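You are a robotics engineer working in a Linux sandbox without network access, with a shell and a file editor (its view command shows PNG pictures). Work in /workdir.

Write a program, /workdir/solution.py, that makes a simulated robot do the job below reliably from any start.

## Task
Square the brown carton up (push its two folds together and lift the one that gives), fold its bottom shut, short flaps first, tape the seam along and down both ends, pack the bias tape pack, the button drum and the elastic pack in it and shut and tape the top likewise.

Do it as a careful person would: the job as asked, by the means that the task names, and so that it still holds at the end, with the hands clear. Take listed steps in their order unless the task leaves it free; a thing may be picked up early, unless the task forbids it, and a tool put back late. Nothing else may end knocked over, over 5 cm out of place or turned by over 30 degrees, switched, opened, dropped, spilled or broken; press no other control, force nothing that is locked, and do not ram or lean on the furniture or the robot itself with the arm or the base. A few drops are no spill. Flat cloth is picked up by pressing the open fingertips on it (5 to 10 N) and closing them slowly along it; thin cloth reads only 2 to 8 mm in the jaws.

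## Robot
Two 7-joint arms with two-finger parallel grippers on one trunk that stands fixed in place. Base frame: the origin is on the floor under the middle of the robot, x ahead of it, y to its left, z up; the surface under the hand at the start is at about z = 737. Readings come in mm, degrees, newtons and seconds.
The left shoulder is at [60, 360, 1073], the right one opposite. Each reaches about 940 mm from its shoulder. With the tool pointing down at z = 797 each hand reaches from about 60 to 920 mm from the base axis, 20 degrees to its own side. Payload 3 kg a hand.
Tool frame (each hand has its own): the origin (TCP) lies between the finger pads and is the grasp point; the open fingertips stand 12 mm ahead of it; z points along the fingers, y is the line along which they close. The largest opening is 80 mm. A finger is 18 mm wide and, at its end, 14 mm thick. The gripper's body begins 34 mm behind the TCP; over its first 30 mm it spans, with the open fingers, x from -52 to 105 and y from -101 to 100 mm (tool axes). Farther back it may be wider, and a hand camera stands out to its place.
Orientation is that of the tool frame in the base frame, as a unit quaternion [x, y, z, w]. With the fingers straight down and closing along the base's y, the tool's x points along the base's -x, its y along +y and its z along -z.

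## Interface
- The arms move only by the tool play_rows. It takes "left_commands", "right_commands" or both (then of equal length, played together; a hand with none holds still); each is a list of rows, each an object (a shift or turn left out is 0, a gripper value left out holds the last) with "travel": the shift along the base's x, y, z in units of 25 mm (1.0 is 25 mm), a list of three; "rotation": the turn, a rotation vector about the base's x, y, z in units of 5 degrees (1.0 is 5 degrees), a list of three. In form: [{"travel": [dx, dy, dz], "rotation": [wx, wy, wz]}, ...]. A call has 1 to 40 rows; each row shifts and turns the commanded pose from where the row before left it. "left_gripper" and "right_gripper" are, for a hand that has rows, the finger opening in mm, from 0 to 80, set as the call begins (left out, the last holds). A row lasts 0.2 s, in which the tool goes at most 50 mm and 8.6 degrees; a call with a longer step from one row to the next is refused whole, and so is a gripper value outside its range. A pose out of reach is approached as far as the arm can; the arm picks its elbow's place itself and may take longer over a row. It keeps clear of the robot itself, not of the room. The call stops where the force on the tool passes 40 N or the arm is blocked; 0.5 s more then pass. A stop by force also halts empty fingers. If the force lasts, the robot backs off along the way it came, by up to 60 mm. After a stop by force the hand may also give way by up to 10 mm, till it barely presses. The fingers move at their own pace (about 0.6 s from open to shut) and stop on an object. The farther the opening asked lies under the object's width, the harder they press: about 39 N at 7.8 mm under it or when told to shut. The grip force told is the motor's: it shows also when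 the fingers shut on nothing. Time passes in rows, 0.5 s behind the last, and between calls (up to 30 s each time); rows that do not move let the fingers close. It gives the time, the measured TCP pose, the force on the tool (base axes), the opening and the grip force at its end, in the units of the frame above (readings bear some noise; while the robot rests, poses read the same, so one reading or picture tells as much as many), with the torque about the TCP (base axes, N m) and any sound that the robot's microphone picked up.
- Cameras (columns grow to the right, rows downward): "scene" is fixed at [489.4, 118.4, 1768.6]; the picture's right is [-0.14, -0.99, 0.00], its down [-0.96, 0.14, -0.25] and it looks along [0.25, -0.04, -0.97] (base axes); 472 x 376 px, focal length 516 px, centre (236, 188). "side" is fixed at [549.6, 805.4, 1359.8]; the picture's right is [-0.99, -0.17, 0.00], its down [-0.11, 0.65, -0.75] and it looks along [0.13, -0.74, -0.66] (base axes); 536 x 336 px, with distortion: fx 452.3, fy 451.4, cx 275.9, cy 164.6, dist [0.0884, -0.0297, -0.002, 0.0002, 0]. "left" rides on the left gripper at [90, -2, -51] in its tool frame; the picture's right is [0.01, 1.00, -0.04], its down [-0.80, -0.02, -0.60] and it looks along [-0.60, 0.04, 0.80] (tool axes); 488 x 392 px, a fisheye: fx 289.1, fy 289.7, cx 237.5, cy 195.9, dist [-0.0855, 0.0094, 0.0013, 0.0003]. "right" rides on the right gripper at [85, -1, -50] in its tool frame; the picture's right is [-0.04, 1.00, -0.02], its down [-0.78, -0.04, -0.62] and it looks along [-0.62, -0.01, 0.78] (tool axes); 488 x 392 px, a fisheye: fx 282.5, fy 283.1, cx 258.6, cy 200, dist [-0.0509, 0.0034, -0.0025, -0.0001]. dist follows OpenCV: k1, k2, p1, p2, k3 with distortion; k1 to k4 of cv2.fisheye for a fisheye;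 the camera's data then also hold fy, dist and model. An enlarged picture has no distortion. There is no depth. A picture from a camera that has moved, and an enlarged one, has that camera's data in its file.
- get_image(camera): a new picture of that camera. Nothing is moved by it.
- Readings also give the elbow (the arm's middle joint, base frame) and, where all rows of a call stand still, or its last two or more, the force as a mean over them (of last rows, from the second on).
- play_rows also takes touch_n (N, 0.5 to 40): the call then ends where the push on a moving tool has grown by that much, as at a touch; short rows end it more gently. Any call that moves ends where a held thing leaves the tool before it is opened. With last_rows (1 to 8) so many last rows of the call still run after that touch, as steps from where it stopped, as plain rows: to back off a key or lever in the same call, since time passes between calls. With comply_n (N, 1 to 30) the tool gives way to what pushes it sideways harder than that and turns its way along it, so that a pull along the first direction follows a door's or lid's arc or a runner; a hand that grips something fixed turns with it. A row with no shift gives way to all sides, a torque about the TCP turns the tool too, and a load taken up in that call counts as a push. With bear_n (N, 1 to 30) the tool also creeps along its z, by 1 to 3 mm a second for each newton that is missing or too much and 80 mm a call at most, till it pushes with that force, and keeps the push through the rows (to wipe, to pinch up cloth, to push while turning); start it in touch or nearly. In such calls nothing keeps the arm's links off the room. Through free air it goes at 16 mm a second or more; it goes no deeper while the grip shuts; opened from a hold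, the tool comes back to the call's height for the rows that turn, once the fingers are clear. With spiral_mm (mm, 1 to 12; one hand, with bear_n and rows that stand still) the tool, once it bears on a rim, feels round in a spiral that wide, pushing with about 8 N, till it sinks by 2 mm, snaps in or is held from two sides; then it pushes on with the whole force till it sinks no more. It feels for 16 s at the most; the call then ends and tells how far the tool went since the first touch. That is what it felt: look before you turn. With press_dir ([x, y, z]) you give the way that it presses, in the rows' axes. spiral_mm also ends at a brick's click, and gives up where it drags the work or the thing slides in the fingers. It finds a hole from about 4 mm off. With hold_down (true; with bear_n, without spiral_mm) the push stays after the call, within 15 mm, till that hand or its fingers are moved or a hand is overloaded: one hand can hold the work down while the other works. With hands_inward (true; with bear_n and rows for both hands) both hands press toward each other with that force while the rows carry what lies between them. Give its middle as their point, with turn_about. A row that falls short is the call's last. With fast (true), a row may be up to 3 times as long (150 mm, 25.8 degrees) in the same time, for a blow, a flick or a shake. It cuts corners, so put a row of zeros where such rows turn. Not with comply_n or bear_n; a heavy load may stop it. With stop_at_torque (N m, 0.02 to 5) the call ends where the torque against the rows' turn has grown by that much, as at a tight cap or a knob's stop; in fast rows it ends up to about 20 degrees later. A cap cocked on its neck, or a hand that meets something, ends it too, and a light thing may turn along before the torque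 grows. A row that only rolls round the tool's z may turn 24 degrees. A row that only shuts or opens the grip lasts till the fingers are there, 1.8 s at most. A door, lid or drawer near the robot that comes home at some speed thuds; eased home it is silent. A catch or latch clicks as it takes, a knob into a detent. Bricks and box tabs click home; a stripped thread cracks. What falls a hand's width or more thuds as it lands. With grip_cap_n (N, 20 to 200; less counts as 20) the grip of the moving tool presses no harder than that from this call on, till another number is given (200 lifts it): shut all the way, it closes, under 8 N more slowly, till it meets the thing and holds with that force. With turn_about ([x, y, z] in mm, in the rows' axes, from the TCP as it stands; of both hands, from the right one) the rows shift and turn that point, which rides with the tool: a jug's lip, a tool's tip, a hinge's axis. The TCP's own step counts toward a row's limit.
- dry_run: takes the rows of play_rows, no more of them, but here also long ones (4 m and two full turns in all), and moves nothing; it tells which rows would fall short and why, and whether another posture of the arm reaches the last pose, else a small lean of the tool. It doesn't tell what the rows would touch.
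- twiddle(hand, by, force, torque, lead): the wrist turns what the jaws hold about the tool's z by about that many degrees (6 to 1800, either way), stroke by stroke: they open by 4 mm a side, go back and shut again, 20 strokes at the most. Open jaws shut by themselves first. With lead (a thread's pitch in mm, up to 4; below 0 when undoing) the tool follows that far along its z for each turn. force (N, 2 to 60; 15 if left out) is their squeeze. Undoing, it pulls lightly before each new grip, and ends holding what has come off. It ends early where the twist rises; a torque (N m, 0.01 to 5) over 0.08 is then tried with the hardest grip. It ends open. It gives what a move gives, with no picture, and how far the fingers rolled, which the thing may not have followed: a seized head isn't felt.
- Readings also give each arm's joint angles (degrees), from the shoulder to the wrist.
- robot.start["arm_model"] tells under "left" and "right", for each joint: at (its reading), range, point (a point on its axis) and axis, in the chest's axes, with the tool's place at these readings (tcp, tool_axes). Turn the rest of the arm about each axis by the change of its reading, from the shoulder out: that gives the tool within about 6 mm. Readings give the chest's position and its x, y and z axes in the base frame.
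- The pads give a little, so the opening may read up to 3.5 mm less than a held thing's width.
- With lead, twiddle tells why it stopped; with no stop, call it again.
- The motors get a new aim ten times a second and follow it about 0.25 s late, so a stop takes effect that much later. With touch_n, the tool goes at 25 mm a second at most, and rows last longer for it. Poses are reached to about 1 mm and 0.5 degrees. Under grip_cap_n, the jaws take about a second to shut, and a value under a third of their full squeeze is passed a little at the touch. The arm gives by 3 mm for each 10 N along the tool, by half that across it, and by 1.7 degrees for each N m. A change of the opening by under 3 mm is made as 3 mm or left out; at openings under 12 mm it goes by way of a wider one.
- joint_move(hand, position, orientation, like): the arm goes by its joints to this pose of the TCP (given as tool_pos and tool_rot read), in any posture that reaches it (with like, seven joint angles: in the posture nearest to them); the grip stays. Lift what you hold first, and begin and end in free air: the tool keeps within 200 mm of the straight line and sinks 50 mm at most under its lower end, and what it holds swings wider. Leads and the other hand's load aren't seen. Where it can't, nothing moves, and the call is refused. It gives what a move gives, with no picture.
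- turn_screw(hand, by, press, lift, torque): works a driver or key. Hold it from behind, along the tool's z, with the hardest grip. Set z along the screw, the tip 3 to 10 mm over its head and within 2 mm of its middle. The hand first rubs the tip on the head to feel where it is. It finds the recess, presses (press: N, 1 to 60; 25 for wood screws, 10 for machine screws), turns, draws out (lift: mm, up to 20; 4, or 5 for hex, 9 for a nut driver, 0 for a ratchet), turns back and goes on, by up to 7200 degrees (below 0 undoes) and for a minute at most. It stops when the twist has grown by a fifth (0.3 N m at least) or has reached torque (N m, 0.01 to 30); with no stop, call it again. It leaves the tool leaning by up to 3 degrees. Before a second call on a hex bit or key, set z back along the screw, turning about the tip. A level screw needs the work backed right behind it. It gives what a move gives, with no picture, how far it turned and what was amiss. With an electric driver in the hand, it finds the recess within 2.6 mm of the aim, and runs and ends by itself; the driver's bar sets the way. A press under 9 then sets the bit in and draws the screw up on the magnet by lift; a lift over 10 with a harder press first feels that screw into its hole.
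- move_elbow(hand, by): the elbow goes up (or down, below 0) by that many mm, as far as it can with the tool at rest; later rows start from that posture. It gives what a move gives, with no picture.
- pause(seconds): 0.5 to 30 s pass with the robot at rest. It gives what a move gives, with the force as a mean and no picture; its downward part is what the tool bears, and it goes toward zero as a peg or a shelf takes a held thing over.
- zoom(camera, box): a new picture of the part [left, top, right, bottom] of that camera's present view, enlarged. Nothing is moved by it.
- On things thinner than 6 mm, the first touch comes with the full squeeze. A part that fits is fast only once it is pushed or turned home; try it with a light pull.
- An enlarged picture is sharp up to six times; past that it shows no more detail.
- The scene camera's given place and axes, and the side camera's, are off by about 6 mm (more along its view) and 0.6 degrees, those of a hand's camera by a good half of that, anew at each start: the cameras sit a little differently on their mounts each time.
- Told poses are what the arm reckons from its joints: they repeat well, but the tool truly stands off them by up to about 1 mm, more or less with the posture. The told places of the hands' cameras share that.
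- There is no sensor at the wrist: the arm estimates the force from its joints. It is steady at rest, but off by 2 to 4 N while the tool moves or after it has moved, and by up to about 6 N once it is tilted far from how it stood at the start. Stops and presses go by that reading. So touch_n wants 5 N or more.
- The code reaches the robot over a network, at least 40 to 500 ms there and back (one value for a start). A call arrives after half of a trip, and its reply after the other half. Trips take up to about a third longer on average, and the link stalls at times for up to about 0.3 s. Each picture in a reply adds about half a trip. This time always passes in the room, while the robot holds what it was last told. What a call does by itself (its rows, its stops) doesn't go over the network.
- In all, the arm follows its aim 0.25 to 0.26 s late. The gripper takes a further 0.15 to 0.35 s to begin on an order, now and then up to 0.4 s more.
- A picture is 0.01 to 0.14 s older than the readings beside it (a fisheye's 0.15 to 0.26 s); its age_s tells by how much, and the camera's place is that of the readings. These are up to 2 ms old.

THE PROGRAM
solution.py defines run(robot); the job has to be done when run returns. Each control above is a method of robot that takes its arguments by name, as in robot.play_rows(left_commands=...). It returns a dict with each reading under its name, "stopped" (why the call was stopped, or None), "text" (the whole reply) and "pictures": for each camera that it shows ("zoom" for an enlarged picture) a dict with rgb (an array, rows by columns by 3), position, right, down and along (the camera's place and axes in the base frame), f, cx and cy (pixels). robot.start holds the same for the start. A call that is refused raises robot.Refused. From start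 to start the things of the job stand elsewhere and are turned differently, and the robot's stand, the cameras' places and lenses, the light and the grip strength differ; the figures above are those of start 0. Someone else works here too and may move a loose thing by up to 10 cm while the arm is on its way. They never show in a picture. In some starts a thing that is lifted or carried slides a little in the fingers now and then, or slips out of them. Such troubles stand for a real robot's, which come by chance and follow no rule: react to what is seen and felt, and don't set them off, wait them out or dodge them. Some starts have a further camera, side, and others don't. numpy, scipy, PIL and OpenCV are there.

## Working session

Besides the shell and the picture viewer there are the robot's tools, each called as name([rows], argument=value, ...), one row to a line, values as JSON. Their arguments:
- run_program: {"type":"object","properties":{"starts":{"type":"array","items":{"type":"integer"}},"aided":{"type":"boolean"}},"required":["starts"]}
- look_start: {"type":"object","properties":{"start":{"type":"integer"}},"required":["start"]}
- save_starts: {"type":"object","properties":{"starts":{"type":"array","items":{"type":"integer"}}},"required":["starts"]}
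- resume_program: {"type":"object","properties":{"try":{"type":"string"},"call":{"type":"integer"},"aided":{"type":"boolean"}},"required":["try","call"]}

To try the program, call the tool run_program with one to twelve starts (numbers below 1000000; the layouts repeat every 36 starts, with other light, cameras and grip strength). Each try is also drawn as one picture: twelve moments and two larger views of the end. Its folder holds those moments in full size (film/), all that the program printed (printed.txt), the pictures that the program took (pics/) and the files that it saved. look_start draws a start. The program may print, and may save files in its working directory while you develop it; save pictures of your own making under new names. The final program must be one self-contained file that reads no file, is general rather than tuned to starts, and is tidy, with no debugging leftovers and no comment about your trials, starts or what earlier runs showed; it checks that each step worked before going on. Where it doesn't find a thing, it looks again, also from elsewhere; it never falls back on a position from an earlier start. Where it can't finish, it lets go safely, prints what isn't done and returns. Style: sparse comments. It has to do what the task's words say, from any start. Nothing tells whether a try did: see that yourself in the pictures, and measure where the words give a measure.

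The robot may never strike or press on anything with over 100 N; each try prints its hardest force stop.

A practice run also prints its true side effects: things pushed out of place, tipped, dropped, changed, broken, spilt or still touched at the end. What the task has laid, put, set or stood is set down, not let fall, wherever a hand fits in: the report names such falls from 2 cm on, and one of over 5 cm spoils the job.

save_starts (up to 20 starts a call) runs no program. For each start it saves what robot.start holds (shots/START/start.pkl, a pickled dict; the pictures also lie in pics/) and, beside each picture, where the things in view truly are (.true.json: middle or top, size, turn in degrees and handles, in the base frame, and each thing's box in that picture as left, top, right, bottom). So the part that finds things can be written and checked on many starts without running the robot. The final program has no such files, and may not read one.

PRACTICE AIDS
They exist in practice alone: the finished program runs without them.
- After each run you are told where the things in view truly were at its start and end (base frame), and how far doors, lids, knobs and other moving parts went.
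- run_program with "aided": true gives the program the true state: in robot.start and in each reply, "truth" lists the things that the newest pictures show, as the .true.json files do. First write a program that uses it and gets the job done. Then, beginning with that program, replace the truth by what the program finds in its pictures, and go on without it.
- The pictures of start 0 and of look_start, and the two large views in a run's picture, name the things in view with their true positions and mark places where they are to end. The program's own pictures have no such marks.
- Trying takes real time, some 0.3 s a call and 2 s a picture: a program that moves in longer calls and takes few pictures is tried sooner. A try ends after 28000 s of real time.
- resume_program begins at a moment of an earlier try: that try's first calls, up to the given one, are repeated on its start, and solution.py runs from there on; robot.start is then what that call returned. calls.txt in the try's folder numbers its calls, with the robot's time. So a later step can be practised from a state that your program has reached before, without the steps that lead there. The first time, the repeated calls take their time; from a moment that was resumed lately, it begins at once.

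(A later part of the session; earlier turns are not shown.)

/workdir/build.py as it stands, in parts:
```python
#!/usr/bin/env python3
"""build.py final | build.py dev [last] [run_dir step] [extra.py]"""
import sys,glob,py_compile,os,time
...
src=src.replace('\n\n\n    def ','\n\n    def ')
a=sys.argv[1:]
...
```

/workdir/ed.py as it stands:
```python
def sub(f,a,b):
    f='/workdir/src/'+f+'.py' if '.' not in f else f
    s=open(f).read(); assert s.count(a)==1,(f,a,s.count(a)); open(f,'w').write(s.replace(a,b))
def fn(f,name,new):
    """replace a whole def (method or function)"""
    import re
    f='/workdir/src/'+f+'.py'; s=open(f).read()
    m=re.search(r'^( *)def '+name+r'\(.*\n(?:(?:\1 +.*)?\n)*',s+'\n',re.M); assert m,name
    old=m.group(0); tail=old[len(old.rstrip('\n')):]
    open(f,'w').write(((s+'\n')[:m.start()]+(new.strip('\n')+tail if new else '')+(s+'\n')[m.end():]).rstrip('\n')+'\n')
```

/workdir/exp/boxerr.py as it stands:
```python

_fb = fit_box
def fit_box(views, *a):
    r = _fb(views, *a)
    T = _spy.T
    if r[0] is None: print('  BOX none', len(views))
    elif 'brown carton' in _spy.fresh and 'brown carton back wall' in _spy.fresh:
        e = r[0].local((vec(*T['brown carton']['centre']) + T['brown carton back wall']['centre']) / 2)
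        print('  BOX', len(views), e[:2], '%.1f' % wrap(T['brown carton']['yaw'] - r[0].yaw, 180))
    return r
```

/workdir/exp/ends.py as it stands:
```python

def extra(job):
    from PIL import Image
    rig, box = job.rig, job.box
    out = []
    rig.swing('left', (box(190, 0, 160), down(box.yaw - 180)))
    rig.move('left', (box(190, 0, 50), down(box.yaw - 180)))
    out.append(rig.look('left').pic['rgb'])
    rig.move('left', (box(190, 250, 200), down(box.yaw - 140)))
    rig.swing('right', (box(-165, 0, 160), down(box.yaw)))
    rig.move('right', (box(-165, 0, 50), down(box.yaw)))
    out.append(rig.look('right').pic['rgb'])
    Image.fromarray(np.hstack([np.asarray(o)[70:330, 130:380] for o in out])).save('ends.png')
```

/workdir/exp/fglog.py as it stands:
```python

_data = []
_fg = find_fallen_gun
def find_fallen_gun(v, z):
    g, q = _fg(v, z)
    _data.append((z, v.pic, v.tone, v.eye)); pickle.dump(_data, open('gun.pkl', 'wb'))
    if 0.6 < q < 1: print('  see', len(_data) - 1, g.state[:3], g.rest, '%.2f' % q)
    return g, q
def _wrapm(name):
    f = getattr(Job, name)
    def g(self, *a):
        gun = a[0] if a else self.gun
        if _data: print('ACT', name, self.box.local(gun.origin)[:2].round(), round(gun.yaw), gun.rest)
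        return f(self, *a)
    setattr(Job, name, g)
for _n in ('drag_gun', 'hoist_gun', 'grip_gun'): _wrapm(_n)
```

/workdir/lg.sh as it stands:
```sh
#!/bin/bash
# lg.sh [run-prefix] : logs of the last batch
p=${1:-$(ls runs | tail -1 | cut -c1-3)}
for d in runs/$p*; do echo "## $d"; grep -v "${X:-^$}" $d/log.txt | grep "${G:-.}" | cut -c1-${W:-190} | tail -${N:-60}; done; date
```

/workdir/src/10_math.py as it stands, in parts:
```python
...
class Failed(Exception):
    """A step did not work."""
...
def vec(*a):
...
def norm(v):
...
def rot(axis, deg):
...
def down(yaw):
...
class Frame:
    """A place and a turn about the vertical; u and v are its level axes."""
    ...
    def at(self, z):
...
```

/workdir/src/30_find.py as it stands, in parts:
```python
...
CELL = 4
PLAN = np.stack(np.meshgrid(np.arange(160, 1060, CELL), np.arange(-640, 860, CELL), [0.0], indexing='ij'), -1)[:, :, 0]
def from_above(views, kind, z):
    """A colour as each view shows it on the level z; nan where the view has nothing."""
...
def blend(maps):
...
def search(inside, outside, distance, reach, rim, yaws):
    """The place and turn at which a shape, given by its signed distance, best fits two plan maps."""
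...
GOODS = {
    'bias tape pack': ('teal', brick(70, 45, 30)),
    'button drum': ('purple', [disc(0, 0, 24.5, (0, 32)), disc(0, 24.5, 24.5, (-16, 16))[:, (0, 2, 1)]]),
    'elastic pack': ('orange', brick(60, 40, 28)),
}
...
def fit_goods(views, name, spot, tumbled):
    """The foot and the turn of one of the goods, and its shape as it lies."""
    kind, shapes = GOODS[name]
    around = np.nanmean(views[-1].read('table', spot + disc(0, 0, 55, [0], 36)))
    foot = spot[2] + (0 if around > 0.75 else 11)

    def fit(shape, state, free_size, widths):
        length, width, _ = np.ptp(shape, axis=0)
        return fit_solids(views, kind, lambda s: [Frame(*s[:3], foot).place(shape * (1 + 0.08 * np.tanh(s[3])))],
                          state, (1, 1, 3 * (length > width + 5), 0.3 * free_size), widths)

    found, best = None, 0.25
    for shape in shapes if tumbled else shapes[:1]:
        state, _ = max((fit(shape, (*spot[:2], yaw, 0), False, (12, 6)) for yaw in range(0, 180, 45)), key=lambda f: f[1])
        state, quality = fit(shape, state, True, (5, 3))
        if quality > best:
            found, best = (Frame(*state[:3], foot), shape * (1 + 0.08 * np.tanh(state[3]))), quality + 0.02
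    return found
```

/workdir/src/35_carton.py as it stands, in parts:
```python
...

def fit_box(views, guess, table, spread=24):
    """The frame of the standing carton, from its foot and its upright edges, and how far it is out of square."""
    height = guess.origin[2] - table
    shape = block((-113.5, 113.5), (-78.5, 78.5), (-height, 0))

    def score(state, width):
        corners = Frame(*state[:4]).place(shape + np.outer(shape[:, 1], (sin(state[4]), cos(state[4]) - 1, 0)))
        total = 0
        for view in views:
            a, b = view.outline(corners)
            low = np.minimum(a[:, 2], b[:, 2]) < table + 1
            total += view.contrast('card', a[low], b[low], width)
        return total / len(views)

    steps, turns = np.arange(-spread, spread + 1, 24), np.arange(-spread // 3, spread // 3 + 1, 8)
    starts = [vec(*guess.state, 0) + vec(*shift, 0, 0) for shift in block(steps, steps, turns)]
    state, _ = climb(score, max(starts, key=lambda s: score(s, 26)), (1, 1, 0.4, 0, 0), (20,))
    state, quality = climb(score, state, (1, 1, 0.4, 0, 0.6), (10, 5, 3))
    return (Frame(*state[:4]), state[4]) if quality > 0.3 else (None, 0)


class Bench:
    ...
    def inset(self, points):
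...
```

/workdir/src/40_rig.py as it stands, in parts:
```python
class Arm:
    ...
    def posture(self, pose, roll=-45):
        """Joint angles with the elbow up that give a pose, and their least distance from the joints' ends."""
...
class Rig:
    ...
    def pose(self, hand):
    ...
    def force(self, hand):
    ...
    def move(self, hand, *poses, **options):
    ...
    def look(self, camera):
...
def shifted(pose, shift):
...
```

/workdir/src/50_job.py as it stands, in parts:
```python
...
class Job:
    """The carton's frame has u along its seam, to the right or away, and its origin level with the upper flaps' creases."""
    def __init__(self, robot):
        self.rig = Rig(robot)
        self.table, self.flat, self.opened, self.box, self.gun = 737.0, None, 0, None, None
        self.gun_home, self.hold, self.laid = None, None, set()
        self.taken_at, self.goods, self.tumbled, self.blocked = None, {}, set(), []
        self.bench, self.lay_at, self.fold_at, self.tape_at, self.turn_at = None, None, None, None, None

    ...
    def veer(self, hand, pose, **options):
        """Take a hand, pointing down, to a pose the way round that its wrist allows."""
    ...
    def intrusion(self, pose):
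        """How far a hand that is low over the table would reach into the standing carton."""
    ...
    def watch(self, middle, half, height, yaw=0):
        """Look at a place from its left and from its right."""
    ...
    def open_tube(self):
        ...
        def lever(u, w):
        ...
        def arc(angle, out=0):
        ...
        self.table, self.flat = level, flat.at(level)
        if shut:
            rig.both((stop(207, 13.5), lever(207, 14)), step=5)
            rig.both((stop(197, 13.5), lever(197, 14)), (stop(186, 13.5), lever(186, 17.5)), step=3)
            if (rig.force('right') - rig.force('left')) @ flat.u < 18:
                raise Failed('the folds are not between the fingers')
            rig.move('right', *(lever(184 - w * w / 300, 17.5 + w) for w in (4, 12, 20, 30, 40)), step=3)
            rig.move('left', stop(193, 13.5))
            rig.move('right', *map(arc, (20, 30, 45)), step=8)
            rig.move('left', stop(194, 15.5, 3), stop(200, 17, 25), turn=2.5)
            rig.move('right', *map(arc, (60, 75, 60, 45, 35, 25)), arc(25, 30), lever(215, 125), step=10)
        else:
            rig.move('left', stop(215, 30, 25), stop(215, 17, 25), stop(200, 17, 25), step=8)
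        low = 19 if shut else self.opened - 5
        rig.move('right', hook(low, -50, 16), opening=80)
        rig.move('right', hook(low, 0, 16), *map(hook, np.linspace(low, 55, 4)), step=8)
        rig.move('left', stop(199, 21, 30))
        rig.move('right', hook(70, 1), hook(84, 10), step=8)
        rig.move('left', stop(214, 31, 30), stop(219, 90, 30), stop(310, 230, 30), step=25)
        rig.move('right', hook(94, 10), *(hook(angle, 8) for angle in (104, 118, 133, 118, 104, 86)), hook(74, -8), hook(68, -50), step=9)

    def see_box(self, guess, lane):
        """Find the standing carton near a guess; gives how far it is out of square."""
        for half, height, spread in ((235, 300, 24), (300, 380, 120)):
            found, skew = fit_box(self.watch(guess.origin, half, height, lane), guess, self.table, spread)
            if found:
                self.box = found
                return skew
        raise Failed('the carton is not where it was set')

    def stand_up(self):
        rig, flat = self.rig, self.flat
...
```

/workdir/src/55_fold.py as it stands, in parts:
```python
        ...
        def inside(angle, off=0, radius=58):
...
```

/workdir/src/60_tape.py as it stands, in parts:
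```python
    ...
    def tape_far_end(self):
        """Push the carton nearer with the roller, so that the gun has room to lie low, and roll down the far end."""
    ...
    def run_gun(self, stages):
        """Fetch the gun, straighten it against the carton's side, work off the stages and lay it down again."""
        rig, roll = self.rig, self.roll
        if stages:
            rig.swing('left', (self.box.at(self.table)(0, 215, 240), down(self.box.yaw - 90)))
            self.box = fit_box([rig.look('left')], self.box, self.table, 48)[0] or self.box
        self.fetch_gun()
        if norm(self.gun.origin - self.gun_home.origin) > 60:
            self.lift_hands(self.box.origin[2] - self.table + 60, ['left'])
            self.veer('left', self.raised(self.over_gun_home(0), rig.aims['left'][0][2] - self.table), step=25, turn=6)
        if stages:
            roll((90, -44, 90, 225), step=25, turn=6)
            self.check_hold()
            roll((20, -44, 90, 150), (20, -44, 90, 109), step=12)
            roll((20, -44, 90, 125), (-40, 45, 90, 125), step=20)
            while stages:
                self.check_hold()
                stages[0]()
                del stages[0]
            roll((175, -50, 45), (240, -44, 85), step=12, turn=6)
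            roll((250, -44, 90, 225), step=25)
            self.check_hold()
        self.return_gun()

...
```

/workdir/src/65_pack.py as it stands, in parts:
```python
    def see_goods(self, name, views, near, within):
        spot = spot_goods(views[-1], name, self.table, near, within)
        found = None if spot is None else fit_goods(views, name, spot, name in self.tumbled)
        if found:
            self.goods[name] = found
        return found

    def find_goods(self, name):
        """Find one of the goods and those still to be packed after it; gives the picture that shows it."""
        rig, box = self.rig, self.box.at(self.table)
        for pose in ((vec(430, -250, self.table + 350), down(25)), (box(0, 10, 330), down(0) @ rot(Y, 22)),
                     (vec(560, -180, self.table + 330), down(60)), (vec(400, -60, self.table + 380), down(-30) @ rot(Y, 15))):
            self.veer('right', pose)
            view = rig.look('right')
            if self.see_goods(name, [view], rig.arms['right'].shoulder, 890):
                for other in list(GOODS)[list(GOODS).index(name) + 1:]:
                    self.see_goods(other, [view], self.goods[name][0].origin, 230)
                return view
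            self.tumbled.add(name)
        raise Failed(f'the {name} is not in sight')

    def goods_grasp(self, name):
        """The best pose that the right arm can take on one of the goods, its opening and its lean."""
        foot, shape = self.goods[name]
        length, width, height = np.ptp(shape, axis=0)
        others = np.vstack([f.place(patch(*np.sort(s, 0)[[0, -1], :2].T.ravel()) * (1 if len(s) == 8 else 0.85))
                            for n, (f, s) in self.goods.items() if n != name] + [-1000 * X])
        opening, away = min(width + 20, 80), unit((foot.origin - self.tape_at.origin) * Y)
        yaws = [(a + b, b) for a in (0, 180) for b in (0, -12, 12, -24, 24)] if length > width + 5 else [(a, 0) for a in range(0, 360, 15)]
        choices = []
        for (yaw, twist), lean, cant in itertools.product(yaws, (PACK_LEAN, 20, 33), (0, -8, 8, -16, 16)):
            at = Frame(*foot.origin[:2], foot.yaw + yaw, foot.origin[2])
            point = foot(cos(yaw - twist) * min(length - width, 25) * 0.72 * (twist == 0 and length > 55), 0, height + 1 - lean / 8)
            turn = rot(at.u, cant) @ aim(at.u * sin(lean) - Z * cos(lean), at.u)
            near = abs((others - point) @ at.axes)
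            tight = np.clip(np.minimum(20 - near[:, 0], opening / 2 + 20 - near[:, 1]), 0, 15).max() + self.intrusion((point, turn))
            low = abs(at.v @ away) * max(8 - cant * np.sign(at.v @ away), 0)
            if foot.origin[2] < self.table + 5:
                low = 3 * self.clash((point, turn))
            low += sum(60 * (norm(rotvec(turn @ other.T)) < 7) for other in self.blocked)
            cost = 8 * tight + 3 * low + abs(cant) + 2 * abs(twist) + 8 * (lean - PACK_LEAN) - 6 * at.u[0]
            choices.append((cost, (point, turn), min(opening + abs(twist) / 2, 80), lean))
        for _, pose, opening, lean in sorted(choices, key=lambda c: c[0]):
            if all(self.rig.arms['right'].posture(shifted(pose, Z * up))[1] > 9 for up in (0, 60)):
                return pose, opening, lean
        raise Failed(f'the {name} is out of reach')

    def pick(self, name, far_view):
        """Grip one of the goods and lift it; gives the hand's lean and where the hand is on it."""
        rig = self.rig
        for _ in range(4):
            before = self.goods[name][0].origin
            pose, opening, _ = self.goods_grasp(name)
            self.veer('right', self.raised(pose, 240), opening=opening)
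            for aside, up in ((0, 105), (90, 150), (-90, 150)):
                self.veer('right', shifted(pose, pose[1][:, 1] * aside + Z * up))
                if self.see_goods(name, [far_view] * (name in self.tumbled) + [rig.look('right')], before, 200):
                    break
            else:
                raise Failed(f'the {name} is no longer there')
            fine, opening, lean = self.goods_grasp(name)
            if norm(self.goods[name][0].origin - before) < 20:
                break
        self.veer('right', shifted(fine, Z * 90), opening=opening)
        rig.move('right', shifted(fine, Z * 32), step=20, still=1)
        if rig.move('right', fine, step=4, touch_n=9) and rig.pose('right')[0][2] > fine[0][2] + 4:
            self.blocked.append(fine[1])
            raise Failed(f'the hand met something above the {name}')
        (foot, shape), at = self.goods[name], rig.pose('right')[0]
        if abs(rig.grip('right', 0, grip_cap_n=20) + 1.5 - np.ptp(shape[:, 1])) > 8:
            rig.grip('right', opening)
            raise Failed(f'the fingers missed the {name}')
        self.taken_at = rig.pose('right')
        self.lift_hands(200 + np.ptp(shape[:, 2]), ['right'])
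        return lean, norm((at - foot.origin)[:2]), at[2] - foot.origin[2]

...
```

```bash
cd /workdir && cat > /tmp/e.py <<'EOF'
from ed import *
sub('50_job', """            rig.move('right', *map(arc, (20, 30, 45)), step=8)
""", """            rig.move('right', *map(arc, (20, 30, 45)), step=8)
            if (rig.force('right') - rig.force('left')) @ flat.u > 44:
                rig.move('right', arc(30), arc(20), lever(192, 20), step=8)
                raise Failed('the fold does not give')
""")
fn('30_find', 'spot_goods', '''
def spot_goods(view, name, z, region):
    """The rough place of one of the goods, by its colour."""
    colour = blend(from_above([view], GOODS[name][0], z + 30))
    quality, x, y, _ = search(colour * region, (1 - colour)**2,
                              lambda u, v: np.interp(np.hypot(u, v), (0, 26, 55, 99), (-9, 0, CELL, 48)), 84, 30, [0])
    return vec(x, y, z) if quality > 0.12 else None
''')
sub('30_find', '''"""The foot and the turn of one of the goods, and its shape as it lies."""''', '''"""How well one of the goods fits at a spot, its foot and its shape as it lies."""''')
sub('30_find', """    found, best = None, 0.25
""", """    best = 0, None, None
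""")
sub('30_find', """        if quality > best:
            found, best = (Frame(*state[:3], foot), shape * (1 + 0.08 * np.tanh(state[3]))), quality + 0.02
    return found""", """        if quality > best[0] + 0.02:
            best = quality, Frame(*state[:3], foot), shape * (1 + 0.08 * np.tanh(state[3]))
    return best""")
fn('65_pack', 'see_goods', '''
    def see_goods(self, name, views, near, within, least=0.25):
        """Look for one of the goods on the table near a place; notes it and gives its fit if that is good enough."""
        region = (np.linalg.norm((PLAN - near)[..., :2], axis=2) < within) & (self.bench.inset(PLAN) > 25)
        spot = spot_goods(views[-1], name, self.table, region)
        quality, *found = (0,) if spot is None else fit_goods(views, name, spot, name in self.tumbled)
        if quality <= least:
            return 0
        self.goods[name] = found
        return quality
''')
sub('65_pack', """            if self.see_goods(name, [view], rig.arms['right'].shoulder, 890):
""", """            if (name in self.goods and self.see_goods(name, [view], self.goods[name][0].origin, 140, 0.33)
                    or self.see_goods(name, [view], rig.arms['right'].shoulder, 890)):
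""")
sub('65_pack', """            for aside, up in ((0, 105), (90, 150), (-90, 150)):
                self.veer('right', shifted(pose, pose[1][:, 1] * aside + Z * up))
                if self.see_goods(name, [far_view] * (name in self.tumbled) + [rig.look('right')], before, 200):
                    break
            else:
                raise Failed(f'the {name} is no longer there')
""", """            best = 0
            for aside, up in ((0, 105), (90, 150), (-90, 150)):
                if best < 0.5 and not (aside and self.intrusion(shifted(pose, pose[1][:, 1] * aside))):
                    self.veer('right', shifted(pose, pose[1][:, 1] * aside + Z * up))
                    views = [far_view] * (name in self.tumbled) + [rig.look('right')]
                    best = self.see_goods(name, views, before, 200, max(best, 0.3)) or best
            if not best:
                raise Failed(f'the {name} is no longer there')
""")
sub('65_pack', """            if all(self.rig.arms['right'].posture(shifted(pose, Z * up))[1] > 9 for up in (0, 60)):
""", """            postures = (self.rig.arms['right'].posture(shifted(pose, Z * up)) for up in (0, 60))
            if all(margin > 9 and abs(joints[6] + 45) < 122 for joints, margin in postures):
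""")
sub('35_carton', "def fit_box(views, guess, table, spread=24):", "def fit_box(views, guess, table, spread, skew=0):")
sub('35_carton', "starts = [vec(*guess.state, 0) +", "starts = [vec(*guess.state, skew) +")
sub('35_carton', "(1, 1, 0.4, 0, 0.6), (10, 5, 3))", "(1, 1, 0.4, 0, 0.6 * (len(views) > 1)), (10, 5, 3))")
fn('50_job', 'see_box', '''
    def see_box(self, guess, lane):
        """Find the standing carton near a guess."""
        for half, height, spread in ((235, 300, 24), (300, 380, 120)):
            found, skew = fit_box(self.watch(guess.origin, half, height, lane), guess, self.table, spread)
            if found:
                self.box, self.skew = found, skew
                return
        raise Failed('the carton is not where it was set')
''')
sub('50_job', "self.table, self.flat, self.opened, self.box, self.gun = 737.0, None, 0, None, None\n        self.gun_home, self.hold, self.laid = None, None, set()",
 "self.table, self.flat, self.opened, self.box, self.skew = 737.0, None, 0, None, 0\n        self.gun, self.gun_home, self.hold, self.laid = None, None, None, set()")
sub('60_tape', "self.box, self.table, 48)[0]", "self.box, self.table, 48, self.skew)[0]")
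EOF
PYTHONPATH=$PYTHONPATH:. python3 /tmp/e.py && sed -i "s/r\[0\].yaw, 180))/r[0].yaw, 180), 's%.1f' % r[1])/" exp/boxerr.py && cat > exp/inside.py <<'EOF'

_pk = Job.pack
def _pack2(self, name):
    _pk(self, name)
    if name == 'elastic pack':
        self.veer('right', (self.box.at(self.table)(0, 10, 330), down(0) @ rot(Y, 22)))
        v = self.rig.look('right')
        pickle.dump((self.table, v.pic, v.tone, v.eye, self.box.state, _spy.T), open('inside.pkl', 'wb'))
        self.see_box(self.box, 0)
Job.pack = _pack2
EOF
grep -n "intrusion(shifted" src/65_pack.py; TRACE=none ./build.py dev 99 exp/fglog.py exp/ends.py exp/boxerr.py exp/inside.py
```

```text
62:                if best < 0.5 and not (aside and self.intrusion(shifted(pose, pose[1][:, 1] * aside))):
Mon Jan  4 19:46:04 2027
```

```bash
cd /workdir && cat > /tmp/e.py <<'EOF'
from ed import *
sub('65_pack', """((0, 105), (90, 150), (-90, 150)):
                if best < 0.5 and not (aside and self.intrusion(shifted(pose, pose[1][:, 1] * aside))):""", """((0, 105), (90, 170), (-90, 170)):
                if best < 0.5:""")
EOF
PYTHONPATH=$PYTHONPATH:. python3 /tmp/e.py; cat > dv.sh <<'EOF'
TRACE=none ./build.py dev 99 exp/fglog.py exp/ends.py exp/boxerr.py exp/inside.py
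EOF
cat > sl.sh <<'EOF'
X='done [0-9] \|done 1[0-4]\|BOX [12]\|END\|>> .*held thing\|tape_far_end.*row 1$\|REFUSED' W=${W:-130} ./lg.sh $1 | sed -E 's/; the comm.*//; s/stopped in row/row/; s/## runs.//'
EOF
bash dv.sh
```

```text
Mon Jan  4 19:47:00 2027
```

run_program(starts=[61,56,64,65,66,67,68,69,70,71,72,74], aided=true)

```text
start 61: the program ran to its end; ended at 610 s after 294 calls; force stops 1, the hardest at 40 N; side effects: post carton left top is still touched; post carton right top is still touched; picture: runs/089_start61/film.png
truly, at the start (base frame, mm): bias tape pack middle [564.0, -368.0, 759.0], turned -125.0 degrees; brown carton inside top [608.0, 36.0, 810.0], turned -176.0 degrees; button drum middle [524.0, -283.0, 760.0], turned -93.0 degrees; elastic pack middle [632.0, -306.0, 758.0], turned 22.0 degrees; order board middle [563.0, -326.0, 738.0], turned -105.0 degrees; brown carton back bottom flap middle [455.0, 71.0, 743.0], turned to 0.0 degrees (shut 90.0, open 0.0); small yellow t-shirt middle [555.0, -570.0, 784.0], its own corners (two of the hem, then the upper outer ends) [[542.0, -649.0, 753.0], [550.0, -576.0, 753.0], [662.0, -544.0, 753.0], [468.0, -607.0, 753.0]], the middle of its top edge [596.0, -493.0, 757.0], 21% lying open; brown carton front bottom flap middle [605.0, 80.0, 734.0], turned to 0.0 degrees (shut 90.0, open 0.0); brown carton left bottom flap middle [640.0, 79.0, 740.0], turned to 0.0 degrees (shut 90.0, open 0.0); brown carton back wall middle [461.0, -18.0, 743.0], turned to 178.0 degrees (shut 90.0, open 0.0); dark willow basket middle [563.0, -575.0, 769.0], turned -13.0 degrees; brown carton left wall middle [646.0, -6.0, 740.0], turned to 2.0 degrees (shut 90.0, open 0.0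); red tape gun middle [655.0, 319.0, 761.0], turned 0.0 degrees; brown carton back top flap middle [467.0, -107.0, 743.0], turned to 0.0 degrees (shut 90.0, open 0.0); brown carton right top flap middle [431.0, -105.0, 736.0], turned to -0.0 degrees (shut 90.0, open 0.0); brown carton front top flap middle [616.0, -97.0, 734.0], turned to 0.0 degrees (shut 90.0, open 0.0)
truly, at the end (base frame, mm): brown carton middle [394.0, 26.0, 784.0], turned 91.0 degrees; bias tape pack middle [448.0, 28.0, 751.0], turned 1.0 degrees; brown carton inside top [471.0, 27.0, 740.0], turned 91.0 degrees; button drum middle [512.0, 29.0, 752.0], turned -2.0 degrees; elastic pack middle [448.0, 34.0, 781.0], turned 1.0 degrees; brown carton front top flap middle [394.0, 26.0, 873.0], turned to -0.2 degrees (shut 90.0, open 0.0); brown carton left top flap middle [470.0, -44.0, 830.0], turned to 90.9 degrees (shut 90.0, open 0.0); brown carton right top flap middle [471.0, 104.0, 830.0], turned to 90.7 degrees (shut 90.0, open 0.0); brown carton front bottom flap middle [432.0, 26.0, 734.0], turned to 90.0 degrees (shut 90.0, open 0.0); brown carton left wall middle [473.0, -82.0, 784.0], turned to 87.5 degrees (shut 90.0, open 0.0); brown carton back wall middle [548.0, 34.0, 784.0], turned to 92.5 degrees (shut 90.0, open 0.0); brown carton left bottom flap middle [470.0, -44.0, 737.0], turned to 89.7 degrees (shut 90.0, open 0.0); brown carton right wall middle [469.0, 142.0, 784.0], turned to 87.5 degrees (shut 90.0, open 0.0); brown carton back bottom flap middle [509.0, 34.0, 734.0], turned to 90.0 degrees (shut 90.0, open 0.0); brown carton back top flap middle [582.0, 35.0, 852.0], turned to -63.9 degrees (shut 90.0, open 0.0); red tape gun middle [656.0, 322.0, 761.0], turned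 -5.0 degrees
truly, parts that move: brown carton back bottom flap turns from 90 (shut) to 0 (open) degrees: 0 at the start, 0 to 90.3 on the way, 90 at the end; brown carton front bottom flap turns from 90 (shut) to 0 (open) degrees: 0 at the start, 0 to 90.3 on the way, 90 at the end; brown carton left bottom flap turns from 90 (shut) to 0 (open) degrees: 0 at the start, 0 to 99.8 on the way, 89.7 at the end; brown carton back wall turns from 90 (shut) to 0 (open) degrees: 178 at the start, 88.8 to 178 on the way, 92.5 at the end; brown carton left wall turns from 90 (shut) to 0 (open) degrees: 2 at the start, 2 to 91.2 on the way, 87.5 at the end; brown carton back top flap turns from 90 (shut) to 0 (open) degrees: 0 at the start, -96.2 to 4.3 on the way, -63.9 at the end; brown carton right top flap turns from 90 (shut) to 0 (open) degrees: -0 at the start, -0.1 to 99.6 on the way, 90.7 at the end; brown carton front top flap turns from 90 (shut) to 0 (open) degrees: 0 at the start, -3 to 3 on the way, -0.2 at the end

start 56: the program ran to its end; ended at 882 s after 413 calls; force stops 0; side effects: none; picture: runs/089_start56/film.png
truly, at the start (base frame, mm): brown carton middle [656.0, 358.0, 745.0], turned -91.0 degrees; bias tape pack middle [688.0, -94.0, 770.0], turned -179.0 degrees; brown carton inside top [612.0, 359.0, 821.0], turned -91.0 degrees; button drum middle [653.0, -29.0, 769.0], turned -83.0 degrees; elastic pack middle [749.0, -38.0, 769.0], turned -46.0 degrees; order board middle [706.0, -61.0, 749.0], turned -90.0 degrees; brown carton left bottom flap middle [572.0, 394.0, 751.0], turned to 0.0 degrees (shut 90.0, open 0.0); brown carton front bottom flap middle [568.0, 359.0, 745.0], turned to 0.1 degrees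 (shut 90.0, open 0.0); small yellow t-shirt middle [755.0, -318.0, 794.0], its own corners (two of the hem, then the upper outer ends) [[775.0, -395.0, 764.0], [753.0, -325.0, 764.0], [842.0, -250.0, 764.0], [691.0, -387.0, 764.0]], the middle of its top edge [761.0, -231.0, 768.0], 20% lying open; brown carton back bottom flap middle [565.0, 210.0, 754.0], turned to 0.0 degrees (shut 90.0, open 0.0); brown carton left wall middle [657.0, 393.0, 751.0], turned to 2.0 degrees (shut 90.0, open 0.0); dark willow basket middle [765.0, -319.0, 780.0], turned 11.0 degrees; brown carton right bottom flap middle [568.0, 174.0, 747.0], turned to -0.0 degrees (shut 90.0, open 0.0); brown carton back wall middle [654.0, 208.0, 754.0], turned to 178.0 degrees (shut 90.0, open 0.0); brown carton right wall middle [653.0, 173.0, 747.0], turned to 2.0 degrees (shut 90.0, open 0.0); brown carton left top flap middle [742.0, 391.0, 751.0], turned to 0.0 degrees (shut 90.0, open 0.0)
truly, at the end (base frame, mm): brown carton middle [405.0, 17.0, 795.0], turned -166.0 degrees; bias tape pack middle [384.0, 69.0, 761.0], turned -74.0 degrees; brown carton inside top [387.0, 91.0, 751.0], turned -166.0 degrees; button drum middle [372.0, 132.0, 761.0], turned 96.0 degrees; elastic pack middle [388.0, 70.0, 790.0], turned 104.0 degrees; brown carton right top flap middle [312.0, 75.0, 842.0], turned to 89.9 degrees (shut 90.0, open 0.0); brown carton right wall middle [275.0, 64.0, 795.0], turned to 87.4 degrees (shut 90.0, open 0.0); brown carton right bottom flap middle [312.0, 75.0, 748.0], turned to 89.7 degrees (shut 90.0, open 0.0); brown carton back top flap middle [372.0, 127.0, 846.0], turned to 90.2 degrees (shut 90.0, open 0.0); brown carton front top flap middle [396.0, 54.0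, 846.0], turned to 90.3 degrees (shut 90.0, open 0.0); brown carton back wall middle [363.0, 164.0, 795.0], turned to 92.6 degrees (shut 90.0, open 0.0); brown carton back bottom flap middle [372.0, 127.0, 745.0], turned to 90.0 degrees (shut 90.0, open 0.0); brown carton front bottom flap middle [396.0, 54.0, 745.0], turned to 90.0 degrees (shut 90.0, open 0.0); brown carton left top flap middle [456.0, 106.0, 842.0], turned to 89.9 degrees (shut 90.0, open 0.0); brown carton left bottom flap middle [456.0, 106.0, 748.0], turned to 89.7 degrees (shut 90.0, open 0.0); brown carton left wall middle [493.0, 117.0, 795.0], turned to 87.4 degrees (shut 90.0, open 0.0)
truly, parts that move: brown carton left bottom flap turns from 90 (shut) to 0 (open) degrees: 0 at the start, 0 to 99.7 on the way, 89.7 at the end; brown carton front bottom flap turns from 90 (shut) to 0 (open) degrees: 0.1 at the start, -0.3 to 90.2 on the way, 90 at the end; brown carton back bottom flap turns from 90 (shut) to 0 (open) degrees: 0 at the start, 0 to 90.3 on the way, 90 at the end; brown carton left wall turns from 90 (shut) to 0 (open) degrees: 2 at the start, 2 to 91.1 on the way, 87.4 at the end; brown carton right bottom flap turns from 90 (shut) to 0 (open) degrees: -0 at the start, -0.1 to 90.2 on the way, 89.7 at the end; brown carton back wall turns from 90 (shut) to 0 (open) degrees: 178 at the start, 88.9 to 178 on the way, 92.6 at the end; brown carton right wall turns from 90 (shut) to 0 (open) degrees: 2 at the start, 2 to 91.1 on the way, 87.4 at the end; brown carton left top flap turns from 90 (shut) to 0 (open) degrees: 0 at the start, 0 to 90.9 on the way, 89.9 at the end

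start 64: the program ran to its end; ended at 839 s after 383 calls; force stops 0; side effects: none; picture: runs/089_start64/film.png
truly, at the start (base frame, mm): bias tape pack middle [636.0, -186.0, 760.0], turned -177.0 degrees; brown carton inside top [662.0, 283.0, 812.0], turned -179.0 degrees; button drum middle [685.0, -76.0, 760.0], turned 127.0 degrees; elastic pack middle [756.0, -171.0, 759.0], turned 103.0 degrees; order board middle [673.0, -158.0, 739.0], turned -152.0 degrees; small yellow t-shirt middle [599.0, -433.0, 784.0], its own corners (two of the hem, then the upper outer ends) [[600.0, -512.0, 754.0], [595.0, -439.0, 754.0], [700.0, -388.0, 754.0], [520.0, -484.0, 754.0]], the middle of its top edge [626.0, -349.0, 758.0], 20% lying open; brown carton back bottom flap middle [512.0, 326.0, 744.0], turned to 0.0 degrees (shut 90.0, open 0.0); dark willow basket middle [608.0, -436.0, 770.0], turned -3.0 degrees; brown carton front bottom flap middle [662.0, 327.0, 735.0], turned to 0.0 degrees (shut 90.0, open 0.0); brown carton left bottom flap middle [697.0, 324.0, 742.0], turned to 0.0 degrees (shut 90.0, open 0.0); brown carton back wall middle [513.0, 237.0, 744.0], turned to 178.0 degrees (shut 90.0, open 0.0); red tape gun middle [726.0, 503.0, 762.0], turned 25.0 degrees; brown carton left wall middle [698.0, 239.0, 742.0], turned to 2.0 degrees (shut 90.0, open 0.0); brown carton back top flap middle [514.0, 148.0, 744.0], turned to 0.0 degrees (shut 90.0, open 0.0); brown carton right top flap middle [479.0, 152.0, 738.0], turned to -0.0 degrees (shut 90.0, open 0.0); brown carton front top flap middle [664.0, 150.0, 735.0], turned to 0.0 degrees (shut 90.0, open 0.0)
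truly, at the end (base frame, mm): brown carton middle [406.0, -18.0, 786.0], turned -166.0 degrees; bias tape pack middle [390.0, 29.0, 752.0], turned -76.0 degrees; button drum middle [375.0, 94.0, 752.0], turned -39.0 degrees; elastic pack middle [391.0, 33.0, 781.0], turned -76.0 degrees; brown carton right top flap middle [312.0, 40.0, 833.0], turned to 89.9 degrees (shut 90.0, open 0.0); brown carton right wall middle [276.0, 30.0, 786.0], turned to 87.5 degrees (shut 90.0, open 0.0); brown carton back top flap middle [372.0, 93.0, 836.0], turned to 90.2 degrees (shut 90.0, open 0.0); brown carton front top flap middle [396.0, 19.0, 836.0], turned to 90.2 degrees (shut 90.0, open 0.0); brown carton back wall middle [363.0, 130.0, 786.0], turned to 92.5 degrees (shut 90.0, open 0.0); brown carton back bottom flap middle [372.0, 93.0, 735.0], turned to 90.0 degrees (shut 90.0, open 0.0); brown carton front bottom flap middle [396.0, 19.0, 735.0], turned to 90.0 degrees (shut 90.0, open 0.0); brown carton left top flap middle [456.0, 72.0, 833.0], turned to 89.9 degrees (shut 90.0, open 0.0); brown carton left bottom flap middle [456.0, 72.0, 739.0], turned to 89.7 degrees (shut 90.0, open 0.0); brown carton left wall middle [493.0, 83.0, 786.0], turned to 87.5 degrees (shut 90.0, open 0.0); red tape gun middle [728.0, 500.0, 762.0], turned 26.0 degrees
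truly, parts that move: brown carton back bottom flap turns from 90 (shut) to 0 (open) degrees: 0 at the start, -0.6 to 90.3 on the way, 90 at the end; brown carton front bottom flap turns from 90 (shut) to 0 (open) degrees: 0 at the start, -0.7 to 90.1 on the way, 90 at the end; brown carton left bottom flap turns from 90 (shut) to 0 (open) degrees: 0 at the start, 0 to 99.7 on the way, 89.7 at the end; brown carton back wall turns from 90 (shut) to 0 (open) degrees: 178 at the start, 89.7 to 178 on the way, 92.5 at the end; brown carton left wall turns from 90 (shut) to 0 (open) degrees: 2 at the start, 2 to 90.3 on the way, 87.5 at the end; brown carton back top flap turns from 90 (shut) to 0 (open) degrees: 0 at the start, -93.2 to 90.3 on the way, 90.2 at the end; brown carton right top flap turns from 90 (shut) to 0 (open) degrees: -0 at the start, -0.1 to 99.6 on the way, 89.9 at the end; brown carton front top flap turns from 90 (shut) to 0 (open) degrees: 0 at the start, -3 to 90.3 on the way, 90.2 at the end

start 65: the program ran to its end; ended at 799 s after 394 calls; force stops 0; side effects: none; picture: runs/089_start65/film.png
truly, at the start (base frame, mm): bias tape pack middle [681.0, -132.0, 767.0], turned -61.0 degrees; brown carton inside top [580.0, 292.0, 820.0], turned -135.0 degrees; button drum middle [643.0, -51.0, 770.0], turned -107.0 degrees; elastic pack middle [727.0, -73.0, 766.0], turned 141.0 degrees; brown carton right top flap middle [542.0, 69.0, 746.0], turned to -0.0 degrees (shut 90.0, open 0.0); brown carton back bottom flap middle [443.0, 217.0, 752.0], turned to 0.0 degrees (shut 90.0, open 0.0); brown carton front bottom flap middle [549.0, 323.0, 743.0], turned to 0.0 degrees (shut 90.0, open 0.0); brown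 carton left bottom flap middle [576.0, 345.0, 749.0], turned to 0.0 degrees (shut 90.0, open 0.0); brown carton back top flap middle [569.0, 91.0, 752.0], turned to 0.0 degrees (shut 90.0, open 0.0); brown carton right bottom flap middle [421.0, 189.0, 746.0], turned to -0.0 degrees (shut 90.0, open 0.0); brown carton right wall middle [481.0, 129.0, 746.0], turned to 2.0 degrees (shut 90.0, open 0.0); order board middle [678.0, -104.0, 747.0], turned -107.0 degrees; brown carton back wall middle [506.0, 154.0, 752.0], turned to 178.0 degrees (shut 90.0, open 0.0); brown carton left wall middle [637.0, 285.0, 749.0], turned to 2.0 degrees (shut 90.0, open 0.0); red tape gun middle [565.0, 556.0, 770.0], turned 31.0 degrees; brown carton left top flap middle [697.0, 225.0, 749.0], turned to 0.0 degrees (shut 90.0, open 0.0)
truly, at the end (base frame, mm): brown carton middle [417.0, -15.0, 794.0], turned -166.0 degrees; brown carton inside top [398.0, 59.0, 749.0], turned -166.0 degrees; elastic pack middle [398.0, 39.0, 787.0], turned -75.0 degrees; brown carton right top flap middle [323.0, 41.0, 840.0], turned to 89.9 degrees (shut 90.0, open 0.0); brown carton right wall middle [286.0, 30.0, 794.0], turned to 87.5 degrees (shut 90.0, open 0.0); brown carton back top flap middle [382.0, 95.0, 844.0], turned to 90.2 degrees (shut 90.0, open 0.0); brown carton front top flap middle [407.0, 22.0, 844.0], turned to 90.3 degrees (shut 90.0, open 0.0); brown carton back wall middle [372.0, 132.0, 794.0], turned to 92.5 degrees (shut 90.0, open 0.0); brown carton back bottom flap middle [382.0, 95.0, 743.0], turned to 90.0 degrees (shut 90.0, open 0.0); brown carton front bottom flap middle [407.0, 22.0, 743.0], turned to 90.0 degrees (shut 90.0, open 0.0); brown carton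 left top flap middle [466.0, 75.0, 840.0], turned to 89.9 degrees (shut 90.0, open 0.0); brown carton left bottom flap middle [466.0, 75.0, 747.0], turned to 89.7 degrees (shut 90.0, open 0.0); brown carton left wall middle [503.0, 86.0, 794.0], turned to 87.5 degrees (shut 90.0, open 0.0); red tape gun middle [565.0, 557.0, 770.0], turned 32.0 degrees
truly, parts that move: brown carton right top flap turns from 90 (shut) to 0 (open) degrees: -0 at the start, -0.1 to 99.7 on the way, 89.9 at the end; brown carton back bottom flap turns from 90 (shut) to 0 (open) degrees: 0 at the start, -0.2 to 90.3 on the way, 90 at the end; brown carton front bottom flap turns from 90 (shut) to 0 (open) degrees: 0 at the start, -0.1 to 90.3 on the way, 90 at the end; brown carton left bottom flap turns from 90 (shut) to 0 (open) degrees: 0 at the start, 0 to 99.7 on the way, 89.7 at the end; brown carton back top flap turns from 90 (shut) to 0 (open) degrees: 0 at the start, -92.8 to 90.3 on the way, 90.2 at the end; brown carton right bottom flap turns from 90 (shut) to 0 (open) degrees: -0 at the start, -0 to 91.8 on the way, 89.7 at the end; brown carton right wall turns from 90 (shut) to 0 (open) degrees: 2 at the start, 2 to 91.3 on the way, 87.5 at the end; brown carton back wall turns from 90 (shut) to 0 (open) degrees: 178 at the start, 88.7 to 178 on the way, 92.5 at the end

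start 66: the program ran to its end; ended at 17 s after 14 calls; force stops 1, the hardest at 57 N; side effects: none; picture: runs/089_start66/film.png
truly, at the start (base frame, mm): brown carton middle [697.0, 199.0, 747.0], turned -103.0 degrees; bias tape pack middle [670.0, -254.0, 771.0], turned -35.0 degrees; brown carton inside top [653.0, 209.0, 824.0], turned -103.0 degrees; button drum middle [598.0, -179.0, 771.0], turned 90.0 degrees; elastic pack middle [730.0, -205.0, 770.0], turned 116.0 degrees; brown carton left bottom flap middle [622.0, 252.0, 754.0], turned to 0.0 degrees (shut 90.0, open 0.0); brown carton front bottom flap middle [610.0, 219.0, 747.0], turned to 0.0 degrees (shut 90.0, open 0.0); order board middle [678.0, -231.0, 751.0], turned -85.0 degrees; brown carton back bottom flap middle [577.0, 73.0, 756.0], turned to 0.0 degrees (shut 90.0, open 0.0); brown carton left wall middle [705.0, 233.0, 754.0], turned to 2.0 degrees (shut 90.0, open 0.0); brown carton right bottom flap middle [573.0, 37.0, 750.0], turned to -0.0 degrees (shut 90.0, open 0.0); brown carton back wall middle [663.0, 53.0, 756.0], turned to 178.0 degrees (shut 90.0, open 0.0); brown carton right wall middle [656.0, 18.0, 750.0], turned to 2.0 degrees (shut 90.0, open 0.0); small yellow t-shirt middle [672.0, -466.0, 798.0], its own corners (two of the hem, then the upper outer ends) [[678.0, -545.0, 767.0], [668.0, -473.0, 767.0], [769.0, -415.0, 767.0], [596.0, -522.0, 767.0]], the middle of its top edge [693.0, -381.0, 771.0], 20% lying open; brown carton left top flap middle [787.0, 214.0, 754.0], turned to 0.0 degrees (shut 90.0, open 0.0); brown carton front top flap middle [783.0, 179.0, 747.0], turned to 0.0 degrees (shut 90.0, open 0.0)
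truly, at the end (base frame, mm): brown carton middle [697.0, 199.0, 747.0], turned -103.0 degrees; bias tape pack middle [670.0, -254.0, 771.0], turned -35.0 degrees; brown carton inside top [653.0, 209.0, 824.0], turned -103.0 degrees; button drum middle [598.0, -179.0, 771.0], turned 90.0 degrees; elastic pack middle [730.0, -205.0, 770.0], turned 116.0 degrees; small yellow t-shirt middle [672.0, -466.0, 798.0], its own corners (two of the hem, then the upper outer ends) [[678.0, -545.0, 767.0], [668.0, -473.0, 767.0], [769.0, -415.0, 767.0], [596.0, -522.0, 767.0]], the middle of its top edge [693.0, -381.0, 771.0], 20% lying open; brown carton back bottom flap middle [577.0, 73.0, 756.0], turned to 0.0 degrees (shut 90.0, open 0.0); dark willow basket middle [681.0, -469.0, 784.0], turned 1.0 degrees; brown carton back wall middle [663.0, 53.0, 756.0], turned to 178.0 degrees (shut 90.0, open 0.0); brown carton right wall middle [656.0, 18.0, 750.0], turned to 2.0 degrees (shut 90.0, open 0.0); brown carton front bottom flap middle [610.0, 219.0, 747.0], turned to 0.0 degrees (shut 90.0, open 0.0); brown carton left bottom flap middle [622.0, 252.0, 754.0], turned to 0.0 degrees (shut 90.0, open 0.0); brown carton back top flap middle [750.0, 33.0, 756.0], turned to 0.0 degrees (shut 90.0, open 0.0); brown carton right top flap middle [738.0, 0.0, 750.0], turned to -0.0 degrees (shut 90.0, open 0.0); brown carton left wall middle [705.0, 233.0, 754.0], turned to 2.0 degrees (shut 90.0, open 0.0); brown carton front top flap middle [783.0, 179.0, 747.0], turned to 0.0 degrees (shut 90.0, open 0.0)
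truly, parts that move: brown carton left bottom flap turns from 90 (shut) to 0 (open) degrees: 0 at the start, 0 to 0 on the way, 0 at the end; brown carton front bottom flap turns from 90 (shut) to 0 (open) degrees: 0 at the start, 0 to 0 on the way, 0 at the end; brown carton back bottom flap turns from 90 (shut) to 0 (open) degrees: 0 at the start, 0 to 0 on the way, 0 at the end; brown carton left wall turns from 90 (shut) to 0 (open) degrees: 2 at the start, 2 to 2 on the way, 2 at the end; brown carton right bottom flap turns from 90 (shut) to 0 (open) degrees: -0 at the start, -0 to -0 on the way, -0 at the end; brown carton back wall turns from 90 (shut) to 0 (open) degrees: 178 at the start, 178 to 178 on the way, 178 at the end; brown carton right wall turns from 90 (shut) to 0 (open) degrees: 2 at the start, 2 to 2 on the way, 2 at the end; brown carton left top flap turns from 90 (shut) to 0 (open) degrees: 0 at the start, 0 to 0 on the way, 0 at the end

start 67: the program ran to its end; ended at 956 s after 436 calls; force stops 0; side effects: none; picture: runs/089_start67/film.png
truly, at the start (base frame, mm): bias tape pack middle [682.0, -168.0, 777.0], turned -65.0 degrees; brown carton inside top [719.0, 264.0, 828.0], turned -158.0 degrees; button drum middle [716.0, -51.0, 777.0], turned -135.0 degrees; elastic pack middle [785.0, -120.0, 776.0], turned -49.0 degrees; brown carton back bottom flap middle [564.0, 250.0, 760.0], turned to 0.0 degrees (shut 90.0, open 0.0); brown carton right bottom flap middle [532.0, 233.0, 754.0], turned to -0.0 degrees (shut 90.0, open 0.0); brown carton back wall middle [596.0, 167.0, 760.0], turned to 178.0 degrees (shut 90.0, open 0.0); brown carton right wall middle [564.0, 154.0, 754.0], turned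 to 2.0 degrees (shut 90.0, open 0.0); brown carton front bottom flap middle [703.0, 305.0, 751.0], turned to 0.0 degrees (shut 90.0, open 0.0); brown carton back top flap middle [629.0, 85.0, 760.0], turned to 0.0 degrees (shut 90.0, open 0.0); brown carton left bottom flap middle [737.0, 315.0, 758.0], turned to 0.0 degrees (shut 90.0, open 0.0); brown carton right top flap middle [595.0, 75.0, 754.0], turned to -0.0 degrees (shut 90.0, open 0.0); brown carton left wall middle [768.0, 236.0, 758.0], turned to 2.0 degrees (shut 90.0, open 0.0); order board middle [718.0, -119.0, 755.0], turned -135.0 degrees; brown carton front top flap middle [769.0, 140.0, 751.0], turned to 0.0 degrees (shut 90.0, open 0.0); brown carton left top flap middle [800.0, 157.0, 758.0], turned to 0.0 degrees (shut 90.0, open 0.0)
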